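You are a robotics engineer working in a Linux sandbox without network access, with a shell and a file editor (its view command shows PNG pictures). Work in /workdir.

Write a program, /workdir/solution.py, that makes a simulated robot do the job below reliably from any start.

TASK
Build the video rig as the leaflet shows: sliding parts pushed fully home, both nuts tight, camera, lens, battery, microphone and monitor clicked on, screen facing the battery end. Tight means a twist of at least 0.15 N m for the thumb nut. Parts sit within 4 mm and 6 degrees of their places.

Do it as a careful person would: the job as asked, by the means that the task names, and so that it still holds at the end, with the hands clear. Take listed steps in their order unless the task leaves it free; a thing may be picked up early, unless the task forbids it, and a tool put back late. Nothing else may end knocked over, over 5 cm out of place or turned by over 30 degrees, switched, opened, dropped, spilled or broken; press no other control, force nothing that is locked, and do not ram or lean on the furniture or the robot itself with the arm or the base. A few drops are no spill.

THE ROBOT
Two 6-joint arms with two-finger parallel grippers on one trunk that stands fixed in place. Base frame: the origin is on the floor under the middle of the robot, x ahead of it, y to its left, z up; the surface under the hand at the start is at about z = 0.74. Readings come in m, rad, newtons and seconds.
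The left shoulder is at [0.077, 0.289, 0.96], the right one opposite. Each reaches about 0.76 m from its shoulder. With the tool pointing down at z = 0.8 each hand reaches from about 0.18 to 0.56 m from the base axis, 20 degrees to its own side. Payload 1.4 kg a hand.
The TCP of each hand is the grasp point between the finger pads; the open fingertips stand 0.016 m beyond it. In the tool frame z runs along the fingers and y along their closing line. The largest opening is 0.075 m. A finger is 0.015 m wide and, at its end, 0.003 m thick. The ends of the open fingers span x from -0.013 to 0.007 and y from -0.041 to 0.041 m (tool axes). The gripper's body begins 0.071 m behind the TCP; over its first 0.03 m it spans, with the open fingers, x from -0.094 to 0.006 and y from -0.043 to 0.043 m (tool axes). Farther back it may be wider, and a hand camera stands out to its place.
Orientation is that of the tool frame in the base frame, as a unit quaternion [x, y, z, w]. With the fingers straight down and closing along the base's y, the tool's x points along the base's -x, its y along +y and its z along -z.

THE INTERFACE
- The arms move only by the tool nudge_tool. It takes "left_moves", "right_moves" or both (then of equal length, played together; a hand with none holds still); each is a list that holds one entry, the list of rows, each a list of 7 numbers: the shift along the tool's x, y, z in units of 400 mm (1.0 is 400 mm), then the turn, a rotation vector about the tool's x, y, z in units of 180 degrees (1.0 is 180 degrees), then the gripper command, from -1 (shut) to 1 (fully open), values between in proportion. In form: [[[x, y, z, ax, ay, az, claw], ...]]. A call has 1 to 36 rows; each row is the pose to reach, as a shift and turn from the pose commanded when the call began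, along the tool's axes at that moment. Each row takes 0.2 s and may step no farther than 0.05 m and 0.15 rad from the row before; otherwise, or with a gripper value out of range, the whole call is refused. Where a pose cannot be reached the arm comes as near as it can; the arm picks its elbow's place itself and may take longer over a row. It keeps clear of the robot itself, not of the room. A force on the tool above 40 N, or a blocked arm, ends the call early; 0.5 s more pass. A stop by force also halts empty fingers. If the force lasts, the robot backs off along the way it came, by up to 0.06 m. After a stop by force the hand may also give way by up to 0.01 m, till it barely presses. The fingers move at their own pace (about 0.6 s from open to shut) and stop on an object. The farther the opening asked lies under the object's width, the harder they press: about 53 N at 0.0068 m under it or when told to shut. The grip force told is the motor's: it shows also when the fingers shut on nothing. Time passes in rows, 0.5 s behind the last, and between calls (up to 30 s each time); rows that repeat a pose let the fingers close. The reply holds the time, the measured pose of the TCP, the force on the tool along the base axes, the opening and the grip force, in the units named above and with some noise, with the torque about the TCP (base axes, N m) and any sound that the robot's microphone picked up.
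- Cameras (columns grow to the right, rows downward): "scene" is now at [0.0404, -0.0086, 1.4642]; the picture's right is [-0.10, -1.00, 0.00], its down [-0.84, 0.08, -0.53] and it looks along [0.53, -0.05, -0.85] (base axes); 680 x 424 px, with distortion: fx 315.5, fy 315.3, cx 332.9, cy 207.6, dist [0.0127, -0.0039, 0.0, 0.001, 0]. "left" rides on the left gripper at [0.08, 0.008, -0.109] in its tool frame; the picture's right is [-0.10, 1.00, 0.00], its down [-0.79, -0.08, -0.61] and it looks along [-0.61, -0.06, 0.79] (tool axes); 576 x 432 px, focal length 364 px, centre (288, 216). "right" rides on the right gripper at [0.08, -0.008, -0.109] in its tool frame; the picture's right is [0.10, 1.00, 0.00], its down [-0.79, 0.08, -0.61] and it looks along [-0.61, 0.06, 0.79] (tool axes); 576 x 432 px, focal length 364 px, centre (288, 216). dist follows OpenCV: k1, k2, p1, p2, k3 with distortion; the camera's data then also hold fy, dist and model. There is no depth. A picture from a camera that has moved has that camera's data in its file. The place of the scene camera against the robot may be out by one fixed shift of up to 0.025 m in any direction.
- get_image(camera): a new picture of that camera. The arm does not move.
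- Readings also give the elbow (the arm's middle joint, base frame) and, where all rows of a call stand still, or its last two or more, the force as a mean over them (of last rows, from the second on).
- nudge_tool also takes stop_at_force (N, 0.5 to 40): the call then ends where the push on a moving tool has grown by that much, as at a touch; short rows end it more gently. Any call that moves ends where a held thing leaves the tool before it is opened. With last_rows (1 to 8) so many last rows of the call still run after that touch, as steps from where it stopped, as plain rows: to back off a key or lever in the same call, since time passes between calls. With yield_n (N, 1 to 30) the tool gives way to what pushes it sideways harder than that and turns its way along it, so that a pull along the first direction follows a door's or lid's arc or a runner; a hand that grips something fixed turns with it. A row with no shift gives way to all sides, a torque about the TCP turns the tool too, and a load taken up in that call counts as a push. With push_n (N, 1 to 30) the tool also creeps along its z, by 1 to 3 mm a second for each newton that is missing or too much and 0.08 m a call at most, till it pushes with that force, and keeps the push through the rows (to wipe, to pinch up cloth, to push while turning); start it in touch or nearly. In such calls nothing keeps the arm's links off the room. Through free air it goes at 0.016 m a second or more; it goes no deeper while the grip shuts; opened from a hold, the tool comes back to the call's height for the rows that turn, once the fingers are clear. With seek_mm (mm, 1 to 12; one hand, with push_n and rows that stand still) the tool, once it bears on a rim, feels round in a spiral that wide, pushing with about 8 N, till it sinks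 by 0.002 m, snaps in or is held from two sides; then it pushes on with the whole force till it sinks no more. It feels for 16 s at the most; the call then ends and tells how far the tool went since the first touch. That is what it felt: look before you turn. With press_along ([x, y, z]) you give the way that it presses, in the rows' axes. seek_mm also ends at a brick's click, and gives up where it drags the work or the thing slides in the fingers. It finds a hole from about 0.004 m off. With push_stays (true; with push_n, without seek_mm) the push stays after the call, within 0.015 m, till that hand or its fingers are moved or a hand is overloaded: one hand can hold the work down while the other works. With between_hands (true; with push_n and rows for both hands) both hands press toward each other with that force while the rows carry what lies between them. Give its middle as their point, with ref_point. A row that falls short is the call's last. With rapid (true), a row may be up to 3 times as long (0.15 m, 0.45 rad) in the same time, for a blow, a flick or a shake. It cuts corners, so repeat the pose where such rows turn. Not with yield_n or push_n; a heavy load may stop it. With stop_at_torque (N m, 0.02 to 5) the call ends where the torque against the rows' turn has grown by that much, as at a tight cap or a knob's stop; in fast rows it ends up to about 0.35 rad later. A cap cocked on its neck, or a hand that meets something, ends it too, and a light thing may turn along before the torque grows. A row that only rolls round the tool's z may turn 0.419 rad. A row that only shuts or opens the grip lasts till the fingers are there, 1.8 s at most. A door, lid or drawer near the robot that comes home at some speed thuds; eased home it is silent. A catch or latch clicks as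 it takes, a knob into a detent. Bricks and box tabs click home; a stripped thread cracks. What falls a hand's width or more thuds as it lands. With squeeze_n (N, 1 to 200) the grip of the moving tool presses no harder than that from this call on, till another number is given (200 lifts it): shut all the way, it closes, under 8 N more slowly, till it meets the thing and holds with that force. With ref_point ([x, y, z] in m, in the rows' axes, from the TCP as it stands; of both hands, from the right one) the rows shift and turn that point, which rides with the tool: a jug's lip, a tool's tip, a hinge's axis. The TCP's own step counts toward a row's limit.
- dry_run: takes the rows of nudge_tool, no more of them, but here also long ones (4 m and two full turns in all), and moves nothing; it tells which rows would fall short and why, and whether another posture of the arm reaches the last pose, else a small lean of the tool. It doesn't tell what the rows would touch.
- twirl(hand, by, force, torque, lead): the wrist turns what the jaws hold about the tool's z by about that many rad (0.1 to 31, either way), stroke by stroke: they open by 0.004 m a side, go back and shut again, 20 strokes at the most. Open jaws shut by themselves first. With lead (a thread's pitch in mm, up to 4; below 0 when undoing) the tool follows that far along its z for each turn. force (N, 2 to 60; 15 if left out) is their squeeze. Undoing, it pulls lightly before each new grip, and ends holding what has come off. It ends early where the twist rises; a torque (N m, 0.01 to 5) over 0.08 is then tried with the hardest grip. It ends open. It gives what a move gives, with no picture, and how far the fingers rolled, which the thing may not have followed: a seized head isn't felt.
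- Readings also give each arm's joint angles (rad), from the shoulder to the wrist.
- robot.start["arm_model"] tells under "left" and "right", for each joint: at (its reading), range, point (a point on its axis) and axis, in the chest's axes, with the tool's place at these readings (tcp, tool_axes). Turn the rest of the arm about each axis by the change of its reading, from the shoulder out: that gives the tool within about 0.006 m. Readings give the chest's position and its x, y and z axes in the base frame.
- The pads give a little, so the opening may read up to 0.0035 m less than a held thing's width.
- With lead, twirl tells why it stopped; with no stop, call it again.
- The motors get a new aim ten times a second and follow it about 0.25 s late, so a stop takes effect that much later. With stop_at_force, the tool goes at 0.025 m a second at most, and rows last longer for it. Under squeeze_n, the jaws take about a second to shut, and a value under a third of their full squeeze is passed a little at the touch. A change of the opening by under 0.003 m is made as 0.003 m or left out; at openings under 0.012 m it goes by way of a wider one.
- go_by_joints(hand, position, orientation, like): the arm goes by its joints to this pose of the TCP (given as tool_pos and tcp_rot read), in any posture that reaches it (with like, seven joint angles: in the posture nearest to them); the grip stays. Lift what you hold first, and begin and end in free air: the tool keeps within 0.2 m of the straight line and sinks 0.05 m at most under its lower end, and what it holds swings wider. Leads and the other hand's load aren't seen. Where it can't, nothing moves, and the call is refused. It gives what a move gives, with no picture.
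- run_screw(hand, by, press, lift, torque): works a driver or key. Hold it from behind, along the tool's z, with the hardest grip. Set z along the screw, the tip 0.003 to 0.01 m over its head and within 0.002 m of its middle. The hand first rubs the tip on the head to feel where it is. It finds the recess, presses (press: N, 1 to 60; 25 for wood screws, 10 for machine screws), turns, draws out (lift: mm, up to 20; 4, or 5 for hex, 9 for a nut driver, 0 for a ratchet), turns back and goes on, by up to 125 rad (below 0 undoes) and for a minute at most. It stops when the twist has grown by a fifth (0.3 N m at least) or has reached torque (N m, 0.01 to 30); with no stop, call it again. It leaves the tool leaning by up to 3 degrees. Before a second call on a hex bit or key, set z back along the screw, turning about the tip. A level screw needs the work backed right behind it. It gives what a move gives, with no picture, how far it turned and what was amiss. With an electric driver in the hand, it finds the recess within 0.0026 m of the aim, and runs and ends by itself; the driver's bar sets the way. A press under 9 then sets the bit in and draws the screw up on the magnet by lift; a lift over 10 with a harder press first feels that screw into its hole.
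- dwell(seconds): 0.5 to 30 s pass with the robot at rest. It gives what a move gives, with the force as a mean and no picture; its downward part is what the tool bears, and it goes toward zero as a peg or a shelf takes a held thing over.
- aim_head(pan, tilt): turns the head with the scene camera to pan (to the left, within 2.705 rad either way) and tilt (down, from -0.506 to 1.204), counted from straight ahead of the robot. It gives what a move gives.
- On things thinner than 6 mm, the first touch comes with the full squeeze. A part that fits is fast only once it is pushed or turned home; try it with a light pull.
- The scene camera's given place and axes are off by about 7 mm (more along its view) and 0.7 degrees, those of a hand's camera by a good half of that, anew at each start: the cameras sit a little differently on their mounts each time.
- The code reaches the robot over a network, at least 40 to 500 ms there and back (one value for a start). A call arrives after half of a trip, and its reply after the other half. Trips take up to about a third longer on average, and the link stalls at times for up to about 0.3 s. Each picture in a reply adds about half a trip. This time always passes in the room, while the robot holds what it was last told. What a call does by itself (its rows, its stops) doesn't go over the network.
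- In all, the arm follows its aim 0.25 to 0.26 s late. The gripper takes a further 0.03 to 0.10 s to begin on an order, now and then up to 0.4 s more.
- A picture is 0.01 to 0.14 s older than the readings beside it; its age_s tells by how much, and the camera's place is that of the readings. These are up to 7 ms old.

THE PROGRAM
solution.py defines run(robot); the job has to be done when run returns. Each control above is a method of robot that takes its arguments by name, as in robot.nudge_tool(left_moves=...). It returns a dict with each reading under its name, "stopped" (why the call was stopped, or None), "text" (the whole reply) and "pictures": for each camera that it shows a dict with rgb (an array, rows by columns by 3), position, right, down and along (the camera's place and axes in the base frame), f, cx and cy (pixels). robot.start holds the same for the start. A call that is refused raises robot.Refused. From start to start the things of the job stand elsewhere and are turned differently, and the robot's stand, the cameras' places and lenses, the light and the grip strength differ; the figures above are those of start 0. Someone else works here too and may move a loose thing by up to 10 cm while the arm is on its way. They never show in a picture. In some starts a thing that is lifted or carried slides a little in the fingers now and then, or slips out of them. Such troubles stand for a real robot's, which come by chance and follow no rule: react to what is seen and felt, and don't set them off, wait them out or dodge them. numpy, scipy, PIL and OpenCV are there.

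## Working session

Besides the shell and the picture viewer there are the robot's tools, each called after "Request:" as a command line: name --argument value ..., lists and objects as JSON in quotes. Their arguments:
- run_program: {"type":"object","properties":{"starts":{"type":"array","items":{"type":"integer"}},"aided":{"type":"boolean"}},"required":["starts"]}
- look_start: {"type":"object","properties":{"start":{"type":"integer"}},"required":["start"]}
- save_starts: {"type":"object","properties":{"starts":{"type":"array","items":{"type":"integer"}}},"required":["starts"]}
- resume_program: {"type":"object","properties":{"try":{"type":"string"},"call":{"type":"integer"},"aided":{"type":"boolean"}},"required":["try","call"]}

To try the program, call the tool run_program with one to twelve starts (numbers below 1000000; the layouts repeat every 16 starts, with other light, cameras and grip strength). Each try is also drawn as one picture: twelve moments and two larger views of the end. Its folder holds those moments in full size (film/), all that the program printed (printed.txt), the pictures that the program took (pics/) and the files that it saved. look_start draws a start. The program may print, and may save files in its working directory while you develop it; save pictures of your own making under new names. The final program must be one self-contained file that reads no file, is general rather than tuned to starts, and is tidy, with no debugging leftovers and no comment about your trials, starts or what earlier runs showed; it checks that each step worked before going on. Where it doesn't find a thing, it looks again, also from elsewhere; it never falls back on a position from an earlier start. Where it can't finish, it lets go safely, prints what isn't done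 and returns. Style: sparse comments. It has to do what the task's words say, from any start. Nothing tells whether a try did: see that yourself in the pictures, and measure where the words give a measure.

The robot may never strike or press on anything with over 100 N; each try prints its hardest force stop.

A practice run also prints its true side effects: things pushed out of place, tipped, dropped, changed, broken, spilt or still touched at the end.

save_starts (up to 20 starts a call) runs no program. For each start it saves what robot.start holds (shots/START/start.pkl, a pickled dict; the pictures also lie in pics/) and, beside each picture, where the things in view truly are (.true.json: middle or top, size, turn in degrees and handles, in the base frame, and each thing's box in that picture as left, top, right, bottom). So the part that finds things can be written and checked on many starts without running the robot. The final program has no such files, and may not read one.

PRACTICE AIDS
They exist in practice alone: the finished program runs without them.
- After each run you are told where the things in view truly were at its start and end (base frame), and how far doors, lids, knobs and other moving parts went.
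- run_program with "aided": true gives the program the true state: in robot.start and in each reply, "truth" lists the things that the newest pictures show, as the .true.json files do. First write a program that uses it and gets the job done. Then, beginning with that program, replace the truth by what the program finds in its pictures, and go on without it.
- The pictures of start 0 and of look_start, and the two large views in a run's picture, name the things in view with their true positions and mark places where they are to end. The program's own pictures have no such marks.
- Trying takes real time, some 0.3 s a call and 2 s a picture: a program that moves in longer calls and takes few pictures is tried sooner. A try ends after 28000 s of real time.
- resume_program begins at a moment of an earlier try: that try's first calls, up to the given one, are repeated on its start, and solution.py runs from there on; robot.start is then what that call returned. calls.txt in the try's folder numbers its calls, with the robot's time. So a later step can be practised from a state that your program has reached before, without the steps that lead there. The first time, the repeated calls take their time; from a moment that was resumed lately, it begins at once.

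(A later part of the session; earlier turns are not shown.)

```bash
cd /workdir/dev; cat ../tmp/s1.txt ../tmp/s2.txt; cat gen.py; cat sitetest.py; cat st.sh
```

```text
100 [[415, 219, -72], [420, 100, -110]] [7.8]->[6.5] 23s >foc D D D 
    rod:l0.0 rod:l0.0 foc:l0.0 cam:rrl0.0 len:l0.0 mat:FAIL bat:rll0.0 fil:l0.3 pla:l0.2 nut:rl0.0 nut:rl0.0 mic:rrl0.3 mon:rrl0.2 l0.7 l0.7 NOfocus l0.2 [19, 19]
102 [[448, -4, -129], [400, -40, -60]] [inf]->[3.5] 19s D D D 
    rod:l0.0 rod:l0.0 foc:l0.1 cam:r0.0 len:l0.0 mat:ll0.0 bat:rrr0.0 fil:l0.0 pla:r0.0 nut:l0.0 nut:rr0.0 mic:rrr0.1 mon:rrrr0.2 l0.6 l0.7 l3.4 l0.2 [19, 19]
104 [[363, 66, 11], [340, 20, -120]] [inf]->[0.7] 23s >mat >mon D D D D D 
    rod:l0.0 rod:l0.0 foc:ll0.0 cam:rrrr0.1 len:l0.0 mat:l0.0 bat:rrl0.0 fil:l0.2 pla:r0.2 nut:l0.3 nut:r0.0 mic:rrr0.3 mon:rr0.0 l0.7 l0.7 NOfocus l0.2 [19, 19]
106 [[382, 113, -53], [372, 74, -64]] [7.7]->[3.9] 38s >bat >len D 
    rod:l0.0 rod:l0.0 foc:ll0.0 cam:rrl0.0 len:l0.0 mat:l0.2 bat:ll0.0 fil:l0.0 pla:r0.2 nut:FAIL nut:FAIL mic:rr0.9 mon:rrl0.1 l0.6 l0.7 NOfocus l0.2 [19, 19]
108 [[377, 206, -91], [320, 40, -110]] [6.2]->[2.1] 25s >foc >mic >len D D D D 
    rod:l0.0 rod:l0.0 foc:l0.0 cam:rrr0.1 len:l0.0 mat:FAIL bat:lll0.0 fil:l0.2 pla:r0.2 nut:l0.0 nut:l0.0 mic:ll0.1 mon:rrr0.0 l0.7 l0.7 NOfocus l0.2 [19, 19]
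110 [[492, -116, -24], [431, -105, -75]] [inf]->[5.4] 13s >nut D D >len 
    rod:l0.5 rod:l0.0 foc:ll0.0 cam:rrr0.0 len:l0.0 mat:ll0.0 bat:rrr0.0 fil:l0.3 pla:r0.2 nut:r0.0 nut:lr0.0 mic:rr0.2 mon:rrr0.2 l0.6 l0.7 l3.5 l0.2 [19, 19]
112 [[535, -4, 124], [440, -80, -40]] [inf]->[6.3] 34s >cam D D D D D D 
    rod:l0.0 rod:ll0.0 foc:ll0.0 cam:rr0.0 len:l0.0 mat:l0.0 bat:FAIL fil:l0.8 pla:r0.2 nut:r0.0 nut:lr0.2 mic:FAIL mon:rrrr0.2 r0.7 r0.6 l3.4 r0.2 [19, 19]
114 [[418, -34, 143], [340, -80, -120]] [inf]->[0.3] 88s >foc >mic D D D D 
    rod:FAIL rod:FAIL foc:l0.0 cam:rrlll0.0 len:l0.0 mat:l0.4 bat:rlll0.2 fil:l0.2 pla:r0.0 nut:l0.0 nut:rr0.0 mic:r0.2 mon:rrr0.0 l0.7 l0.7 r3.3 l0.2 [19, 19]
116 [[322, -45, 54], [400, -20, 50]] [inf]->[2.1] 19s >foc >nut >cam >cam D D 
    rod:l0.0 rod:l0.2 foc:r0.0 cam:lll0.0 len:lr0.0 mat:lr0.0 bat:rll0.0 fil:l0.4 pla:r0.7 nut:r0.0 nut:r0.0 mic:rr0.1 mon:rrl0.2 r0.7 r0.6 r3.3 r0.2 [19, 19]
118 [[425, -2, 52], [420, 40, 60]] [inf]->[6.6] 13s >mon D 
    rod:l0.3 rod:l0.0 foc:lr0.0 cam:rrr0.4 len:rr0.0 mat:l*r0.2 bat:rrr0.4 fil:l0.4 pla:rr0.2 nut:r0.0 nut:l0.0 mic:rrr0.1 mon:rrl0.2 r0.7 r0.6 r3.3 r0.2 [19, 19]
101 [[463, 62, 33], [400, 20, 40]] [inf]->[5.1] 22s >cam D D 
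    rod:l0.0 rod:l0.0 foc:ll0.0 cam:rr0.0 len:lr0.0 mat:lr0.0 bat:rll0.0 fil:l0.2 pla:r0.2 nut:r0.0 nut:rl0.0 mic:rrr0.1 mon:rll0.2 r0.6 r0.6 r3.3 r0.2 [19, 19]
103 [[347, 33, -138], [320, 20, -120]] [inf]->[0.7] 16s >len D 
    rod:l0.0 rod:l0.0 foc:l0.2 cam:rrr0.0 len:l0.0 mat:l0.1 bat:rll0.0 fil:l0.2 pla:r0.2 nut:l0.0 nut:l0.0 mic:rrr0.3 mon:rlr0.0 l0.7 l0.7 NOfocus l0.2 [19, 19]
105 [[430, -1, -23], [400, -100, -90]] [inf]->[4.8] 15s >nut >mic D D D 
    rod:l0.0 rod:l0.0 foc:ll0.0 cam:rrr0.0 len:l0.0 mat:ll0.0 bat:rrr0.0 fil:l0.2 pla:r0.0 nut:r0.0 nut:rr0.0 mic:rr0.2 mon:rrrr0.0 l0.7 l0.7 r3.4 l0.2 [19, 19]
107 [[311, 173, 104], [380, 100, 60]] [19.9]->[3.8] 39s >pla D D >cam >cam D 
    rod:l0.2 rod:l0.0 foc:l0.0 cam:rl0.0 len:FAIL mat:l0.0 bat:rll0.0 fil:l0.2 pla:l0.0 nut:l0.0 nut:FAIL mic:rrr0.1 mon:rll0.1 l0.6 r0.7 r3.3 r0.2 [19, 19]
109 [[447, 123, -132], [397, -29, -116]] [inf]->[7.7] 19s >cam >bat D D D 
    rod:l0.0 rod:l0.0 foc:ll0.0 cam:rr0.1 len:l0.0 mat:ll0.2 bat:rr0.2 fil:l0.3 pla:rr0.2 nut:rl0.2 nut:r0.0 mic:rrr0.3 mon:rrr0.1 l0.7 l0.7 NOfocus l0.2 [13, 19]
111 [[463, 9, -128], [380, -40, -90]] [inf]->[4.7] 16s >len >nut D D D 
    rod:l0.0 rod:l0.0 foc:l[matte]ll0.0 cam:rrr0.0 len:l0.0 mat:l0.0 bat:rr0.2 fil:l0.1 pla:rr0.0 nut:r0.0 nut:r0.0 mic:rrr0.2 mon:rrr0.2 l0.7 l0.7 r3.4 l0.2 [19, 19]
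113 [[352, 102, -1], [420, 120, 40]] [inf]->[4.2] 48s >nut D D 
    rod:l0.0 rod:FAIL foc:l0.0 cam:rrll0.0 len:lr0.6 mat:l0.0 bat:rll0.0 fil:l0.1 pla:r0.4 nut:l0.0 nut:rl0.0 mic:rr0.3 mon:rrl0.2 l0.7 l0.7 r3.3 l0.2 [19, 19]
115 [[568, 93, -46], [460, 160, -30]] [inf]->[14.1] 15s >len >nut D D D 
    rod:l0.0 rod:l0.0 foc:l*l0.0 cam:rrll0.0 len:rl0.6 mat:l0.4 bat:lll0.2 fil:l0.7 pla:rl0.0 nut:rl0.0 nut:rl0.0 mic:rrrl0.1 mon:lll0.6 l0.6 l0.7 l3.3 l0.2 [19, 19]
117 [[552, 46, -121], [440, -80, -50]] [inf]->[7.6] 18s >len >mic >cam D D D D D 
    rod:l0.0 rod:l0.0 foc:l*l0.0 cam:rr0.0 len:l0.0 mat:FAIL bat:rrr0.0 fil:l0.3 pla:rr0.0 nut:rr0.0 nut:lr0.0 mic:rr0.1 mon:rrr0.2 l0.6 r0.7 l3.5 l0.2 [19, 19]
119 [[439, 92, 98], [400, 40, 50]] [inf]->[7.2] 15s >mon D D 
    rod:l0.0 rod:l0.0 foc:lr0.0 cam:rlll0.0 len:lr0.0 mat:ll0.2 bat:rrr0.4 fil:l0.4 pla:rr0.2 nut:l0.0 nut:ll0.0 mic:rr0.1 mon:rll0.2 r0.7 r0.6 r3.3 r0.2 [19, 19]
121 [[319, -132, 123], [300, -80, -130]] [inf]->[2.4] 25s >nut >len >nut D D D D 
    rod:l0.0 rod:l0.0 foc:l0.0 cam:r0.0 len:l0.0 mat:l*l0.0 bat:FAIL fil:l0.2 pla:rr0.0 nut:l0.0 nut:l0.0 mic:rr0.2 mon:rrr0.0 l0.7 l0.7 r3.3 l0.2 [19, 19]
123 [[318, 187, 167], [340, 120, -100]] [inf]->[2.2] 52s D D D D 
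    rod:l0.0 rod:l0.0 foc:l0.0 cam:rrl0.0 len:FAIL mat:ll0.0 bat:FAIL fil:l0.3 pla:rl0.0 nut:l0.0 nut:ll0.0 mic:rl0.3 mon:FAIL l0.7 l0.7 NOfocus l0.2 [19, 19]
# random layouts like the 16 known ones -> /workdir/tmp/synth.pkl (numbers from 100 on)
from plantest import *
R=np.random.default_rng(1); D={}
for s in range(16):
    w=truth_world(s); L=w.leaflet; t=np.linspace(0,1,1001)[:,None]
    def edge(p,d):
        P=apply(L,np.array(p)+t*np.array(d))[:,:2]; return float(t[np.argmax((P@w.table[:,:2].T+w.table[:,2]).max(1)>0),0])
    C=L@shift(0,(edge((-.2,0,0),(0,1,0))-edge((-.2,0,0),(0,-1,0)))/2,0); D.setdefault('C',[]).append(C[:2,3])
    for a in w.things: D.setdefault(a.name,[]).append(apply(inv(C),a.centre)[:2])
    if s==0: W0=w
box={n:(np.min(v,0)-0.005,np.max(v,0)+0.005) for n,v in D.items()}
out={}
for s in range(100,400):
  while 1:
    C=on_table(*R.uniform(*box['C']),R.uniform(-.11,.11)); L=C@shift(0,R.uniform(-.1,.1),0)
    table=ConvexHull(apply(C,[(x,y,0) for x in (-.45,.25) for y in (-.605,.605)])[:,:2]).equations
    W0.table,W0.leaflet=table,L; things=[]; ok=True
    for n in ['base','rod rest','filter rest','lens rest','camera','matte','focus','plate','battery','mic','monitor','nut','nut']:
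        for _ in range(200):
            yaw=np.radians(R.uniform(-125,-57)) if 'rest' in n else R.uniform(-PI,PI)
            k=int(n in('battery','mic','monitor') or n=='camera' and R.random()>.1)
            S=pose(rz(yaw))@STANCES[n][k]; c=apply(S,MODELS[n].centre); M=C@shift(*(R.uniform(*box[n])-c[:2]),0)@S
            new=[(n,M)]
            if 'rest' in n: r=W0.all(n)[0]; new+=[(t.name,M@inv(r.M)@t.M) for t in W0.all(n[:-5])]
            P=outline([(MODELS[a],B) for a,B in new])[:-1]
            if W0.margin(P,False).min()>0.02 and W0.margin(P).min()>-0.002 and cKDTree(outline([(MODELS[a],B) for a,B in things])).query(P)[0].min()>0.02: things+=new; break
        else: ok=False; break
    if ok: break
  out[s]=things,table,L
pickle.dump(out,open('/workdir/tmp/synth.pkl','wb')); print(box['C'])
from plantest import *
from job import *
np.set_printoptions(precision=1,suppress=True,linewidth=170)
import kin; kin.LOG.append(open('/dev/null','w'))
class T(Builder):
    def carry_out(s,leg,finish=None): s.out.append('>'+leg.thing.name[:3]); s.lay(leg.thing,leg.place); leg.thing.visited.append(leg.place)
    def drag(s,goal): s.out.append('D'); s.lay(s.base,goal)
for s in map(int,sys.argv[1:]):
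    w=truth_world(s,T); w.out=out=[]; t0=time.time(); B0=w.base.M
    w.rate_sites(); c0=w.reach_cost(B0[None])
    try:
        for _ in range(30):
            if w.make_room(): break
        else: out.append('FAILroom')
    except Trouble as e: print(s,'FAIL',e,flush=True); continue
    out.insert(0,f'{[np.r_[M[:2,3]*1000,np.degrees(yaw_of(M))].round().astype(int).tolist() for M in (B0,w.site)]} {c0}->{w.reach_cost(w.site[None])} {time.time()-t0:.0f}s'); out.append('\n   ')
    keep=outline(lanes(w.site))
    for step in STEPS:
        w.step=step; o=''
        for _ in range(8):
            c=[t for t in w.all(step.name) if t.lying]
            if not c: break
            r=min((w.plan(t,step,keep) for t in c),key=lambda l:l.cost)
            if not r.arm: o+='FAIL'; break
            o+=r.arm.side[0]+('*' if r.grasp.skewed else '')+('' if r.thing in c else '['+r.thing.name+']')
            if r.place is None: o+=f'{r.cost:.1f}'; break
            w.lay(r.thing,r.place); r.thing.visited.append(r.place)
        out.append(step.name[:3]+':'+o)
        if c: r.thing.ride(w.base,step.place); w.done[step]=r.thing
    for k in (0,1,2,5):
        st=STEPS[k]
        try: a,g,G=w.onward(w.done[st],st); out.append(a.side[0]+f'{g.cost:.1f}')
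        except Trouble: out.append('NO'+st.name)
    out.append(str([max(len(longest_stroke(a,w.site@STEPS[k].place,ONWARD['nut'][0].G)) for a in w.arms) for k in (9,10)]))
    print(s,' '.join(out),flush=True)
export OMP_NUM_THREADS=1 OPENBLAS_NUM_THREADS=1; cd /workdir/dev
(python sitetest.py $1 > ../tmp/s1.txt 2>&1) & (python sitetest.py $2 > ../tmp/s2.txt 2>&1); wait; cat ../tmp/s1.txt ../tmp/s2.txt
## ctx 6: rod looked thin (mirrors table) -> swell nuisance in Fit. Entry: go by POSITION to contact first (force feed-forward drifts sideways in free air), then 2 N + 8 mm stir: captures 4-5 mm. seek_mm drifts 15 mm: don't use. Flex ~0.5 mm/N horizontally.
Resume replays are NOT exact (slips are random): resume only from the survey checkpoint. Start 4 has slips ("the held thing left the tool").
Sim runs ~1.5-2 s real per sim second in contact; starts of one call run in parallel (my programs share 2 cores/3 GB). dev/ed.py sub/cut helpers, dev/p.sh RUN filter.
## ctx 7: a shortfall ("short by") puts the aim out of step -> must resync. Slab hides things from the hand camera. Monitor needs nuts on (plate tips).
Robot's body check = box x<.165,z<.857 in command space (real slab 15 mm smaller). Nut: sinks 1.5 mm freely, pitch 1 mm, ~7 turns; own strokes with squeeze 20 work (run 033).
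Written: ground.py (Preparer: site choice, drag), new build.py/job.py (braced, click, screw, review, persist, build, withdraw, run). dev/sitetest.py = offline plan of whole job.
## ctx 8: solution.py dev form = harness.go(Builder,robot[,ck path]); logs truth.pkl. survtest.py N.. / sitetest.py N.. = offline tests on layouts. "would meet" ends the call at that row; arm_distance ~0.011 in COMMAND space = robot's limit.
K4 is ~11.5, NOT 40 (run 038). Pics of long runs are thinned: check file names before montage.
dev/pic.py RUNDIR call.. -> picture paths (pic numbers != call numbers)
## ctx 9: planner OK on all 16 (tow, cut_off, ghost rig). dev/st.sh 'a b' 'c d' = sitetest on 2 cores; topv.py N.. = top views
## ctx 10: fixes 1-9 of run 039 written (prods, review(anyway), regrip/tighten, eased, visited, trusted). Sim = 2.5 real s per sim s; my CPU only ~150 s.
## ctx 11: J5 motor balls added; away picks best clearance; mic grasp z=5 (tips touched plate); battery twin by edges; nut by stop_at_torque; where.py, clicks.py RUNPREFIX, tmp/c.py RUNPREFIX (final offsets)
## ctx 12: tidy done; solution.py = make.py debug build (self-contained, log.txt + ov*.jpg)
```

```bash
cd /workdir/dev; cat plan.py grasps.py
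```

```text
import collections
from scipy.spatial import cKDTree
from grasps import *

# The stances in which parts are put down, where not only upright.
STEADY = {'camera': [0, 1, 2, 3, 4], 'monitor': [0, 1, 2, 3], 'battery': [0, 1, 2, 3, 4], 'mic': [1, 2, 3],
          'nut': [0, 2]}
LIFT = 0.035
Leg = collections.namedtuple('Leg', 'cost thing arm grasp place', defaults=[None] * 3)


def outline(bodies):
    """Points that cover the bodies as seen from above."""
    points = np.vstack([apply(M, model.skin)[:, :2] for model, M in bodies] + [np.full((1, 2), 9)])
    return np.unique(np.round(points / 0.006), axis=0) * 0.006


def built(B, steps=STEPS):
    return [(MODELS['base'], B)] + [(MODELS[s.name], B @ s.place) for s in steps]


def lanes(B, steps=STEPS):
    """The rig with the room that its sliding parts need."""
    return built(B) + [(MODELS[s.name], B @ s.at(depth)) for s in steps if s.way is X
                       for depth in np.arange(-0.015, s.depth, 0.02)]


def strain(arm, poses, least=0.03):
    """A cost for tool poses that grows toward the end of the arm's reach."""
    room = arm.solve(poses)[1]
    return np.where(room > least, 6 * np.maximum(0.15 - room, 0) + 5 * (room < 0.03), np.inf)


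def fitting_cost(arm, B, step, grasps, least):
    """What it costs to put the part on with each grasp, for one or many poses of the base."""
    cost = np.full(B.shape[:-2] + (len(grasps),), np.inf)
    for k, g in enumerate(grasps):
        if g.turn is not None:
            poses = [shift(z=0.008) @ step.at(-0.015), step.place @ step.twist]
            cost[..., k] = strain(arm, B[..., None, :, :] @ (np.array(poses) @ g.turn @ g.G), least).max(-1)
    return cost


class Planner(Mover):
    """Chooses grasps, and places where a part is put down to be gripped anew."""

    def placements(self, thing, keep_out):
        """Poses in which the part could be put down, with what they cost."""
        cradled = thing.name in ('rod', 'filter')
        found = [(M, 0.5) for M in self.slots(thing) * cradled]
        taken = cKDTree(np.vstack([outline(self.bodies(thing)), keep_out]))
        grid = np.stack(np.meshgrid(np.arange(0.22, 0.56, 0.015), np.arange(-0.56, 0.6, 0.015)), -1).reshape(-1, 2)
        free = np.minimum(taken.query(grid)[0], self.margin(grid) - 0.01)
        reach = np.hypot(grid[:, 0] - 0.06, np.abs(grid[:, 1]) - 0.3)
        shared = np.hypot(grid[:, 0] - 0.06, np.abs(grid[:, 1]) + 0.3) < 0.48
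        worth = np.minimum(free - thing.model.radius, 0.05) - 0.5 * np.maximum(np.abs(reach - 0.34) - 0.09, 0)
        worth, spots = np.where(free > 0.035, worth + 0.02 * shared, -1), []
        while len(spots) < 14 and worth.max() > -0.1:
            spots.append(grid[np.argmax(worth + 0.1 * shared * (len(spots) > 10))])
            worth[np.linalg.norm(grid - spots[-1], axis=1) < 0.06] = -1
        tried = [sum(np.hypot(*p - M[:2, 3]) < 0.06 for M in thing.visited) for p in spots]
        for k, yaw in itertools.product(STEADY.get(thing.name, [0]), np.arange(16) * PI / 8):
            S = STANCES[thing.name][k]
            shape = thin(outline([(thing.model, pose(rz(yaw)) @ S)])[:-1], 60)
            points = np.reshape(spots, (-1, 1, 2)) + shape
            room = np.minimum(taken.query(points)[0], self.margin(points)).min(1, initial=1)
            found += [(on_table(*p, yaw) @ S, 2 * cradled + 8 * max(0.05 - r, 0) + visits)
                      for p, r, visits in zip(spots, room, tried) if r > 0.018]
        return found

    def towings(self, thing):
        """Poses to which the part could be drawn over the table."""
        found = []
        for R in TWELVE * thing.portable:
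            for distance in (0.02, 0.04, 0.06, 0.08):
                M = shift(*distance * R[0]) @ thing.M
                balls = skin_balls(thing.model, M)
                if body_distance(balls, self.bodies(thing)) < 0.01:
                    break
                found += [(M, 1 - 10 * distance)] * int(self.margin(balls[:, :2]).min() > 0.01)
        return found

    def touched(self, balls, thing):
        return [t for t in self.things if t is not thing and body_distance(balls, [(t.model, t.M)]) < (
            -0.0005 if t.name == thing.name + ' rest' else 0.004)]

    def in_the_way(self, arm, thing, T, grasp, rig=(), margin=0.002):
        """The things that keep the open hand from this pose, or None if the robot or the rig to come does."""
        poses = np.array([T, T @ shift(z=-0.02), T @ shift(z=-0.045), shift(z=LIFT) @ T])
        (qs, room), opening = arm.solve(poses), grasp.opening
        if room.min() < 0 or min(self.clearance(arm, q, [], opening, table=False) for q in qs) < margin:
            return None
        eye, balls = (poses[2] @ arm.mount)[:3, 3], np.vstack([arm.balls(q, opening) for q in qs])
        if STAND.cast(eye, apply(T, [(0, 0, 0.01)]) - 0.005 * X - eye)[0][0] < 1 or body_distance(balls, rig) < 0.015:
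            return None
        hand, own = hand_shape(arm.side, round(1000 * opening)), [(thing.model, inv(grasp.entry))]
        for back in (0.045, 0.065, 0.085):
            if body_distance(placed(shift(z=-back), hand), own) < 0.011:
                balls = np.vstack([balls, placed(T @ shift(z=-back - 0.02), hand)])
        return self.touched(balls, thing)

    def in_the_lane(self, arm, thing, step, grasp):
        """The things that keep the hand from putting the part on, or None if the arm or the rig does."""
        poses = self.site @ np.array([step.at(depth) for depth in np.linspace(step.held, -0.015, 5)])
        qs, rig = arm.solve(poses @ grasp.turn @ grasp.G)[0], built(self.site, STEPS[:STEPS.index(step)])
        if min(self.clearance(arm, q, rig, grasp.width + more) for q in qs[::4] for more in (-0.004, 0.006)) < 0.0005:
            return None
        if step.name == 'lens' and not self.brace_for(arm, qs[0], self.site):
            return None
        if step is not self.step:
            return []
        balls = np.vstack([arm.balls(q, grasp.opening) for q in qs] + [skin_balls(thing.model, M) for M in poses])
        return [t for t in self.touched(balls, thing) if t.loose]

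    def brace_for(self, arm, q, B):
        """A tool pose in which the other arm can hold the base down while this one pushes from these joint angles."""
        other, rig = self.other(arm), built(B, STEPS[:5])
        poses = B @ np.array([g.G for g in BRACES])
        costs = np.maximum(strain(other, poses), strain(other, poses @ shift(z=-0.05))) + [g.cost for g in BRACES]
        # The robot keeps the commanded poses apart, and these lie far beyond the soft arms.
        pushing = np.vstack([arm.balls(q + arm.yield_to(q, force * B[:3, 0], 0 * Z), 0.06) for force in (0, 20, 40)])
        best, least = None, np.inf
        for k in np.argsort(costs):
            if costs[k] >= least:
                break
            joints = other.solve(shift(z=0.005) @ poses[k])[0]
            balls, pressing = (other.balls(joints + other.yield_to(joints, -force * Z, 0.016 * Z), 0.001)
                               for force in (0, 25))
            room = min(min(arm_distance(b, pushing), stand_distance(b) + 0.01) for b in (balls, pressing))
            free = min(body_distance(balls, rig + [(t.model, t.M) for t in self.things if t.loose and arm.held]),
                       table_distance(balls) - 0.008, leaflet_distance(balls, self.leaflet) - 0.015)
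            if room > 0.012 and free > 0.002 and costs[k] + 30 * max(0.05 - room, 0) < least:
                best, least = BRACES[k], costs[k] + 30 * max(0.05 - room, 0)
        return best

    def plan(self, thing, step, keep_out, waiting=()):
        """The first leg of a part's cheapest way onto the rig. If other things wait for it, it is only put aside."""
        options = [(arm, g) for arm in self.arms for g in usable(thing.name, arm.side)]
        tows = np.array([g.tows for _, g in options])
        nearby = [(thing.M, np.inf)] + (self.towings(thing) if tows.any() else [])
        places, putting = (np.array(a) for a in zip(*nearby, *self.placements(thing, keep_out)))
        gripping, fitting = [], []
        for arm in self.arms:
            grasps = usable(thing.name, arm.side)
            T, cost = places[:, None] @ np.array([g.G for g in grasps]), np.array([g.cost for g in grasps])
            T[0] = thing.M @ np.array([g.entry for g in grasps])
            low = np.zeros(T.shape[:2])
            for k, g in enumerate(grasps):
                balls = hand_shape(arm.side, round(1000 * g.opening))
                rows, index = np.unique(T[:, k, 2].round(5), axis=0, return_inverse=True)
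                low[:, k] = ((rows[:, :3] @ balls[:, :3].T - balls[:, 3] * 1.4).min(1) + rows[:, 3])[index]
            wrist, tilt = T[..., 2, 3] - T[..., 2, :3] @ HAND - TABLE, 1 + T[..., 2, 2]
            ok = (low > TABLE + 0.0012) & (tilt < 0.8) & (wrist > 0.11)
            c = np.where(ok, 0.8 * tilt + 4 * np.maximum(tilt - 0.5, 0) + 100 * np.maximum(0.135 - wrist, 0), np.inf)
            c[ok] += np.maximum(strain(arm, T[ok]), strain(arm, shift(z=LIFT) @ T[ok]))
            gripping.append(c + cost / 2)
            fitting.append(fitting_cost(arm, self.site, step, grasps, 0) + cost / 2)
        gripping, fitting = np.hstack(gripping), np.hstack(fitting)
        failures = np.array([1.5 * thing.failed.count((arm.side, g.G.tobytes())) for arm, g in options])
        gripping[0] += failures
        square = failures + [np.inf if g.skewed or g.tows else 0 for _, g in options]
        putting = np.where((np.arange(len(places)) < len(nearby))[:, None] == tows, 1 + putting[:, None], np.inf)
        checked, rig = {}, built(self.site, STEPS[:STEPS.index(step)]) * (step is not self.step)
        while True:
            to_go, legs = fitting, []
            for _ in range(4):
                onward = gripping + square + to_go
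                through = gripping + putting + onward.min(1)[:, None]
                legs.append((through.min(0), through.argmin(0), onward.argmin(1)))
                to_go = np.minimum(fitting, legs[-1][0])
            total = gripping[0] + (legs[-1][0] if waiting else to_go)
            k = total.argmin()
            if not np.isfinite(total[k]):
                return Leg(np.inf, thing)
            path = [(0, k)]
            for cost, place, pick in legs[::-1]:
                if cost[k] < fitting[k] or waiting and len(path) == 1:
                    path += [(place[k], k), (place[k], pick[place[k]])]
                    k = path[-1][1]
            for p, k in [leg for leg in path + [(-1, k)] if leg not in checked]:
                arm, g = options[k]
                costs, tight = fitting if p < 0 else gripping[p], False
                if p < 0:
                    found = self.in_the_lane(arm, thing, step, g)
                else:
                    grip = arm, thing, places[p] @ (g.G if p else g.entry), g, rig if p or not waiting else ()
                    found = self.in_the_way(*grip, 0.018 if p else 0.01)
                    if found is None and p < len(nearby):
                        found, tight = self.in_the_way(*grip), True
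                checked[p, k] = found
                if found != [] or tight:
                    loose = found is not None and all(p <= 0 and t.portable and t not in waiting for t in found)
                    costs[k] += 4 * len(found) + 3 * tight if loose else np.inf
                    break
            else:
                self.path = [(p, *options[k], places[p]) for p, k in path]
                (arm, g), found = options[path[0][1]], checked[path[0]] or checked[-1, path[-1][1]]
                if not found:
                    return Leg(total.min(), thing, arm, g, places[path[1][0]] if len(path) > 1 else None)
                hand = placed(thing.M @ g.entry, hand_shape(arm.side, round(1000 * g.opening)))[:, :2]
                leg = self.put_aside(found[0], np.vstack([keep_out, hand]), (*waiting, thing))
                if leg.arm:
                    return leg._replace(cost=total.min())
                if checked[path[0]]:
                    gripping[path[0]] = np.inf
                else:
                    fitting[path[-1][1]] = np.inf

    def step_for(self, thing):
        return next(s for s in STEPS if s.name == thing.name and s not in self.done)

    def put_aside(self, thing, keep_out, waiting):
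        return self.plan(thing, self.step_for(thing), np.vstack([keep_out, outline([(thing.model, thing.M)])]), waiting)
from motion import *


class Grasp:
    """A tool pose in a part's frame. Those that put the part on the rig have its turn there."""

    def __init__(self, G, width, cost=0.0, spare=18, turn=None, entry=None):
        self.G, self.width, self.cost, self.turn = G, width / 1000, cost, turn
        self.opening = min((width + spare) / 1000, FULL)
        # A skewed grasp begins at another pose, and the fingers swing the part into line.
        self.skewed, self.entry = entry is not None, G if entry is None else entry
        # The dearest grasps are too weak to lift the part, and only tow it over the table.
        self.tows = cost > 5


def tool_at(tip, closing, approach):
    """The tool pose with the middle between its fingertips at this point, given in mm."""
    R = np.column_stack([np.cross(closing, approach), closing, approach])
    return pose(R, (np.array(tip) - R @ (-1.5, 0, 16)) / 1000)


def fan(points, closing, width, angles, reach=0, cost=0.0, spare=18, around=None, skew=0):
    """Grasps from many sides of the closing line, with the fingertips so far past each point."""
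    grasps, around = [], (-Z if abs(closing[2]) < 0.99 else -X) if around is None else around
    for point, angle, sign in itertools.product(points, np.radians(angles), (1, -1)):
        approach = rexp(closing * angle) @ around
        G = tool_at(point + reach * approach, sign * closing, approach)
        for lean in np.radians(np.unique(pm(skew))):
            R = rexp(np.cross(closing, approach) * lean)
            entry = tool_at(point + reach * R @ approach, sign * R @ closing, R @ approach) if skew else None
            grasps.append(Grasp(G, width, cost, spare, entry=entry))
    return grasps


def final(tip, closing, width, cameras, turns=(np.eye(3),), cost=0.0, spare=14, tilts=(0,)):
    """Grasps from above with the hand's camera on one of these sides, for each turn that leaves the part the same."""
    return [Grasp(pose(turn.T) @ tool_at(tip, closing * np.sign(np.cross(closing, -Z) @ camera),
                                         rexp(closing * np.radians(tilt)) @ -Z),
                  width, cost + abs(tilt) / 80, spare, pose(turn))
            for camera in cameras for turn in turns for tilt in tilts]


def rolled(points, width, rolls, angles, reach, cost, spare=14):
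    """Grasps from around a cylinder that lies along x."""
    return [g for a in np.radians(rolls) for g in fan(points, rx(a) @ Y, width, angles, reach, cost, spare, rx(a) @ -Z)]


ROUND, STEEP, TILTS = np.arange(0, 360, 15), np.arange(-45, 46, 7.5), (0, -12, 12, -24, 24)
BOTH, TWELVE = (np.eye(3), rz(PI)), [rz(k * PI / 6) for k in range(12)]
GRASPS = {
    'rod': final((25, 0, -5.5), Y, 15, [-X], BOTH) + fan([(0, 0, -5)], Y, 15, STEEP, spare=14)
    + rolled([(-76, 0, 0), (76, 0, 0)], 15, (-30, -15, 0, 15, 30), (0,), 8, 1.5),
    'lens': final((-46, 0, -11), Y, 48.4, [-X]) + final((-32, 0, -11), Y, 48.4, [X], cost=0.2)
    + final((-46, 0, -6), Y, 48.4, [-X], [rx(a) for a in (-0.45, -0.25, 0.25, 0.45)], 0.6)
    + fan([(-35, 0, 0)], Y, 48.4, ROUND, 11) + rolled([(-35, 0, 0)], 48.4, (-21, -14, 14, 21), (0,), 6, 0.6, 11)
    + rolled([(11, 0, 0)], 21.5, STEEP[::2], (0,), 9, 3)
    + rolled([(11, 0, 0)], 21.5, (-57, -51, 51, 57), (0,), 6, 3.5, 12),
    'focus': final((0, 0, -8), X, 24.8, [Y, -Y], tilts=TILTS[:3])
    + fan([(0, -8, -8), (0, 18, -8)], X, 24.8, STEEP, cost=0.1)
    + fan([(0, 0, 3), (0, 22, 3)], X, 24.8, STEEP[::2], 3, 2.0, 24, skew=14),
    'matte': final((-4, 0, 83), X, 40, [Y, -Y], tilts=TILTS)
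    + fan([(-4, 0, 66), (-4, -22, 72), (-4, 22, 72)], X, 40, STEEP)
    + fan([(-4, 0, 88)], X, 40, STEEP[::2], 16, 2.0, 35, skew=14)
    + fan([(-4, 0, 90)], X, 40, STEEP[::2], 16, 3.0, 35, skew=28),
    'filter': final((0, 0, 83), X, 7.2, [Y, -Y], BOTH, tilts=range(-60, 61, 6))
    + [g for s in (1, -1) for g in fan([(1.6 * s, 0, 87)], Y, 32, STEEP, cost=0.5, around=s * X)],
    'plate': final((0, 0, 2), Y, 44, [X, -X], tilts=TILTS)
    + fan([(0, 0, 2.5), (-20, 0, 2.5), (20, 0, 2.5)], Y, 44, STEEP, cost=0.1)
    + fan([(68, 0, 10.5)], X, 12, STEEP, cost=1.5) + fan([(-68, 0, 10.5)], X, 20, STEEP, cost=1.5),
    'battery': final((0, 0, 30), Y, 56, [X, -X], BOTH, tilts=TILTS) + final((0, 0, 35), X, 32, [Y, -Y], BOTH, 0.4)
    + final((4, 0, 42), Y, 56, [X], BOTH, 0.3)
    + fan([(0, 0, 30), (0, 0, 40)], Y, 56, ROUND, 12) + fan([(0, 0, 30)], X, 32, ROUND, 8)
    + fan([(0, 0, 30)], Z, 60, ROUND, 10, 0.2),
    'camera': final((0, 0, 35), Y, 58, [X, -X], spare=17) + fan([(0, 0, 38)], Y, 58, ROUND, 6)
    + fan([(0, 0, 35), (-8, 0, 35), (8, 0, 35)], Z, 70, ROUND, 2, 1.0)
    + fan([(-25, 0, 83), (25, 0, 83)], X, 5.7, ROUND, 7, 6),
    'mic': final((0, 0, 6), Y, 30, [X, -X], tilts=TILTS) + fan([(0, 0, 7)], X, 30, ROUND, 8, 0.2)
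    + rolled([(26, 0, 36.3)], 19.8, ROUND, (-30, -15, 0, 15, 30), 5, 0.33)
    + rolled([(26, 0, 36.3)], 19.8, ROUND, (-30, -15, 0, 15, 30), 9, 0.2)
    + rolled([(-42, 0, 36.3)], 28.8, ROUND, (-34, 0, 34), 9, 1.5),
    'monitor': final((0, 0, 42), X, 16, [Y, -Y], tilts=TILTS) + fan([(0, 0, 41)], X, 16, ROUND, 2)
    + fan([(-6, 0, 5), (8, 0, 2)], Y, 30, ROUND, cost=0.3)
    + fan([(-3, -16, 41), (-3, 16, 41), (-3, -25, 41), (-3, 25, 41)], Z, 54, STEEP * 1.5, cost=0.3, spare=16),
    'nut': [g for R in TWELVE for g in final((0, 0, 5), R @ Y, 22, [R @ X], TWELVE)]
    + [g for R in TWELVE[:6] for g in fan([(0, 0, 10)], R @ Y, 22, ROUND, 6)]
    + [g for R in TWELVE[:6] for g in fan([(0, 0, 12)], R @ Y, 22, (-68, -53, 53, 68), 5, 0.5)],
}


def pokes(tip, approaches, cost=0.0, rolls=4):
    """Poses of the shut fingers with their tips at a point, from these directions and with any roll."""
    return [Grasp(tool_at(tip, rexp(a * roll) @ unit(np.cross(a, X)), a), 0, cost + 2 * (1 + a[2]), 0, np.eye(4))
            for a in approaches for roll in np.arange(rolls) * 2 * PI / rolls]


def prods(name, tip, tilts, leans=(0,), cost=0.0):
    """Pokes that just touch the front of a sliding part near a point, best with the flat of a finger."""
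    found, own, hand = [], [(MODELS[name], np.eye(4))], hand_shape('left', 0)
    for g in pokes(tip, [rx(lean) @ ry(-tilt) @ -Z for tilt in tilts for lean in leans], cost, 12):
        poses = (shift(-back) @ g.G for back in np.arange(0, 0.012, 0.0005))
        G = next((G for G in poses if body_distance(placed(G, hand), own) > 0), g.G)
        if body_distance(placed(G, hand[hand[:, 2] < -0.02]), own) > 0.002 and G is not g.G:
            found.append(Grasp(G, 0, g.cost + 0.5 * abs(G[0, 0]), 0, np.eye(4)))
    return found


# Grasps with which a part that is on the rig is brought the rest of its way, where not those that put it on.
ONWARD = {'rod': final((-5, 0, -5.5), Y, 15, [-X, X], spare=12)
          + final((-50, 0, -5.5), Y, 15, [-X, X], cost=0.3, spare=12)
          + prods('rod', (-100, 0, -7), (0, 0.12, 0.25, 0.4, 0.55), (-0.5, -0.25, 0, 0.25, 0.5), 0.5),
          'focus': prods('focus', (-12.4, 0, 2), (0, 0.17, 0.3), (-0.2, 0, 0.2))
          + prods('focus', (-12.4, 17, 5), (0.1, 0.2, 0.3), (-0.75, -0.9, -1.05), 1)
          + prods('focus', (-12.4, -47, 2), (0.2, 0.3, 0.4), (0.2, 0.35, 0.5, 0.65), 3),
          'matte': prods('matte', (-24, 0, 8), (0.12, 0.25, 0.4, 0.55), (-0.5, -0.25, 0, 0.25, 0.5))
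          + final((-4, 0, 83), X, 40, [Y, -Y], cost=1, tilts=TILTS),
          'nut': final((0, 0, 5), Y, 22, [X], spare=18)}
TONGUE = final((43, 0, 47), X, 10.6, [Y, -Y], spare=24, tilts=TILTS)
BRACES = [g for a, out in itertools.product((0.8, 0.5, 0.2), (0.8, 0, 1.5)) for s in (1, -1)
          for g in pokes((73, 54 * s, 13.5), [rz(s * out) @ ry(a) @ -Z])]


@functools.cache
def usable(name, side):
    """The grasps in which the hand can come in and shut without touching the part elsewhere."""
    own = [(MODELS[name], np.eye(4))]

    def fits(g):
        shut, wide = (hand_shape(side, round(1000 * w)) for w in (g.width + 0.003, g.opening))
        poses = [(g.entry @ shift(z=-back), wide) for back in (0, 0.012, 0.03)] + [(g.G, shut)]
        return all(body_distance(placed(M, balls), own) > 0.0004 for M, balls in poses)

    return [g for g in GRASPS[name] if fits(g)]


class Step:
    """A part's place on the rig, the way it goes there, how far, its leading point and what takes it. In mm."""

    def __init__(self, name, place, way, depth, lead, host, force, held=None):
        self.name, self.place, self.way, self.depth = name, shift(*np.array(place) / 1000), way, depth / 1000
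        self.lead, self.host, self.force, self.held = np.array(lead) / 1000, host, force, (held or depth) / 1000
        self.caught, self.twist = (-np.inf, pose(rz(-1.2))) if name == 'nut' else (0.004, np.eye(4))
        self.solids, self.clicks, self.mouth = at(SHAPES[name], *place), force > 20, apply(self.at(0), self.lead)

    def at(self, depth):
        return shift(*self.way * (depth - self.depth)) @ self.place


STEPS = [Step('rod', (-112.5, 30, 31.1), X, 65, (100, 0, 0), 'base', 11, 42),
         Step('rod', (-112.5, -30, 31.1), X, 65, (100, 0, 0), 'base', 11, 42),
         Step('focus', (-89.9, 0, 31.1), X, 135, (12.4, 0, 0), 'rod', 12, 115),
         Step('camera', (-32.5, 0, 47), -Z, 6.5, (0, 0, 0), 'base', 37),
         Step('lens', (-78.7, 0, 87), X, 8.8, (10, 0, 0), 'camera', 37),
         Step('matte', (-168.3, 0, 30.3), X, 60.2, (16, 0, 0), 'rod', 12),
         Step('battery', (43, 0, 46.7), -Z, 11.3, (0, 0, 0), 'base', 37),
         Step('filter', (-160.2, 0, 46.7), -Z, 79.5, (0, 0, 0), 'matte', 8),
         Step('plate', (-32.5, 0, 117.1), -Z, 17.5, (0, 0, 0), 'camera', 10),
         Step('nut', (-57.5, 0, 125.8), -Z, 8.8, (0, 0, 0), 'camera', 4, 2),
         Step('nut', (-7.5, 0, 125.8), -Z, 8.8, (0, 0, 0), 'camera', 4, 2),
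         Step('mic', (-100.5, 0, 125.8), -Z, 8.8, (0, 0, 0), 'plate', 37),
         Step('monitor', (35.5, 0, 125.8), -Z, 8.8, (0, 0, 0), 'plate', 37)]


@functools.cache
def rig_model(steps, base=True):
    """The parts of these steps in their places, as one model."""
    solids = SHAPES['base'] * base + [solid for step in steps for solid in step.solids]
    return Model(solids) if solids else None
```

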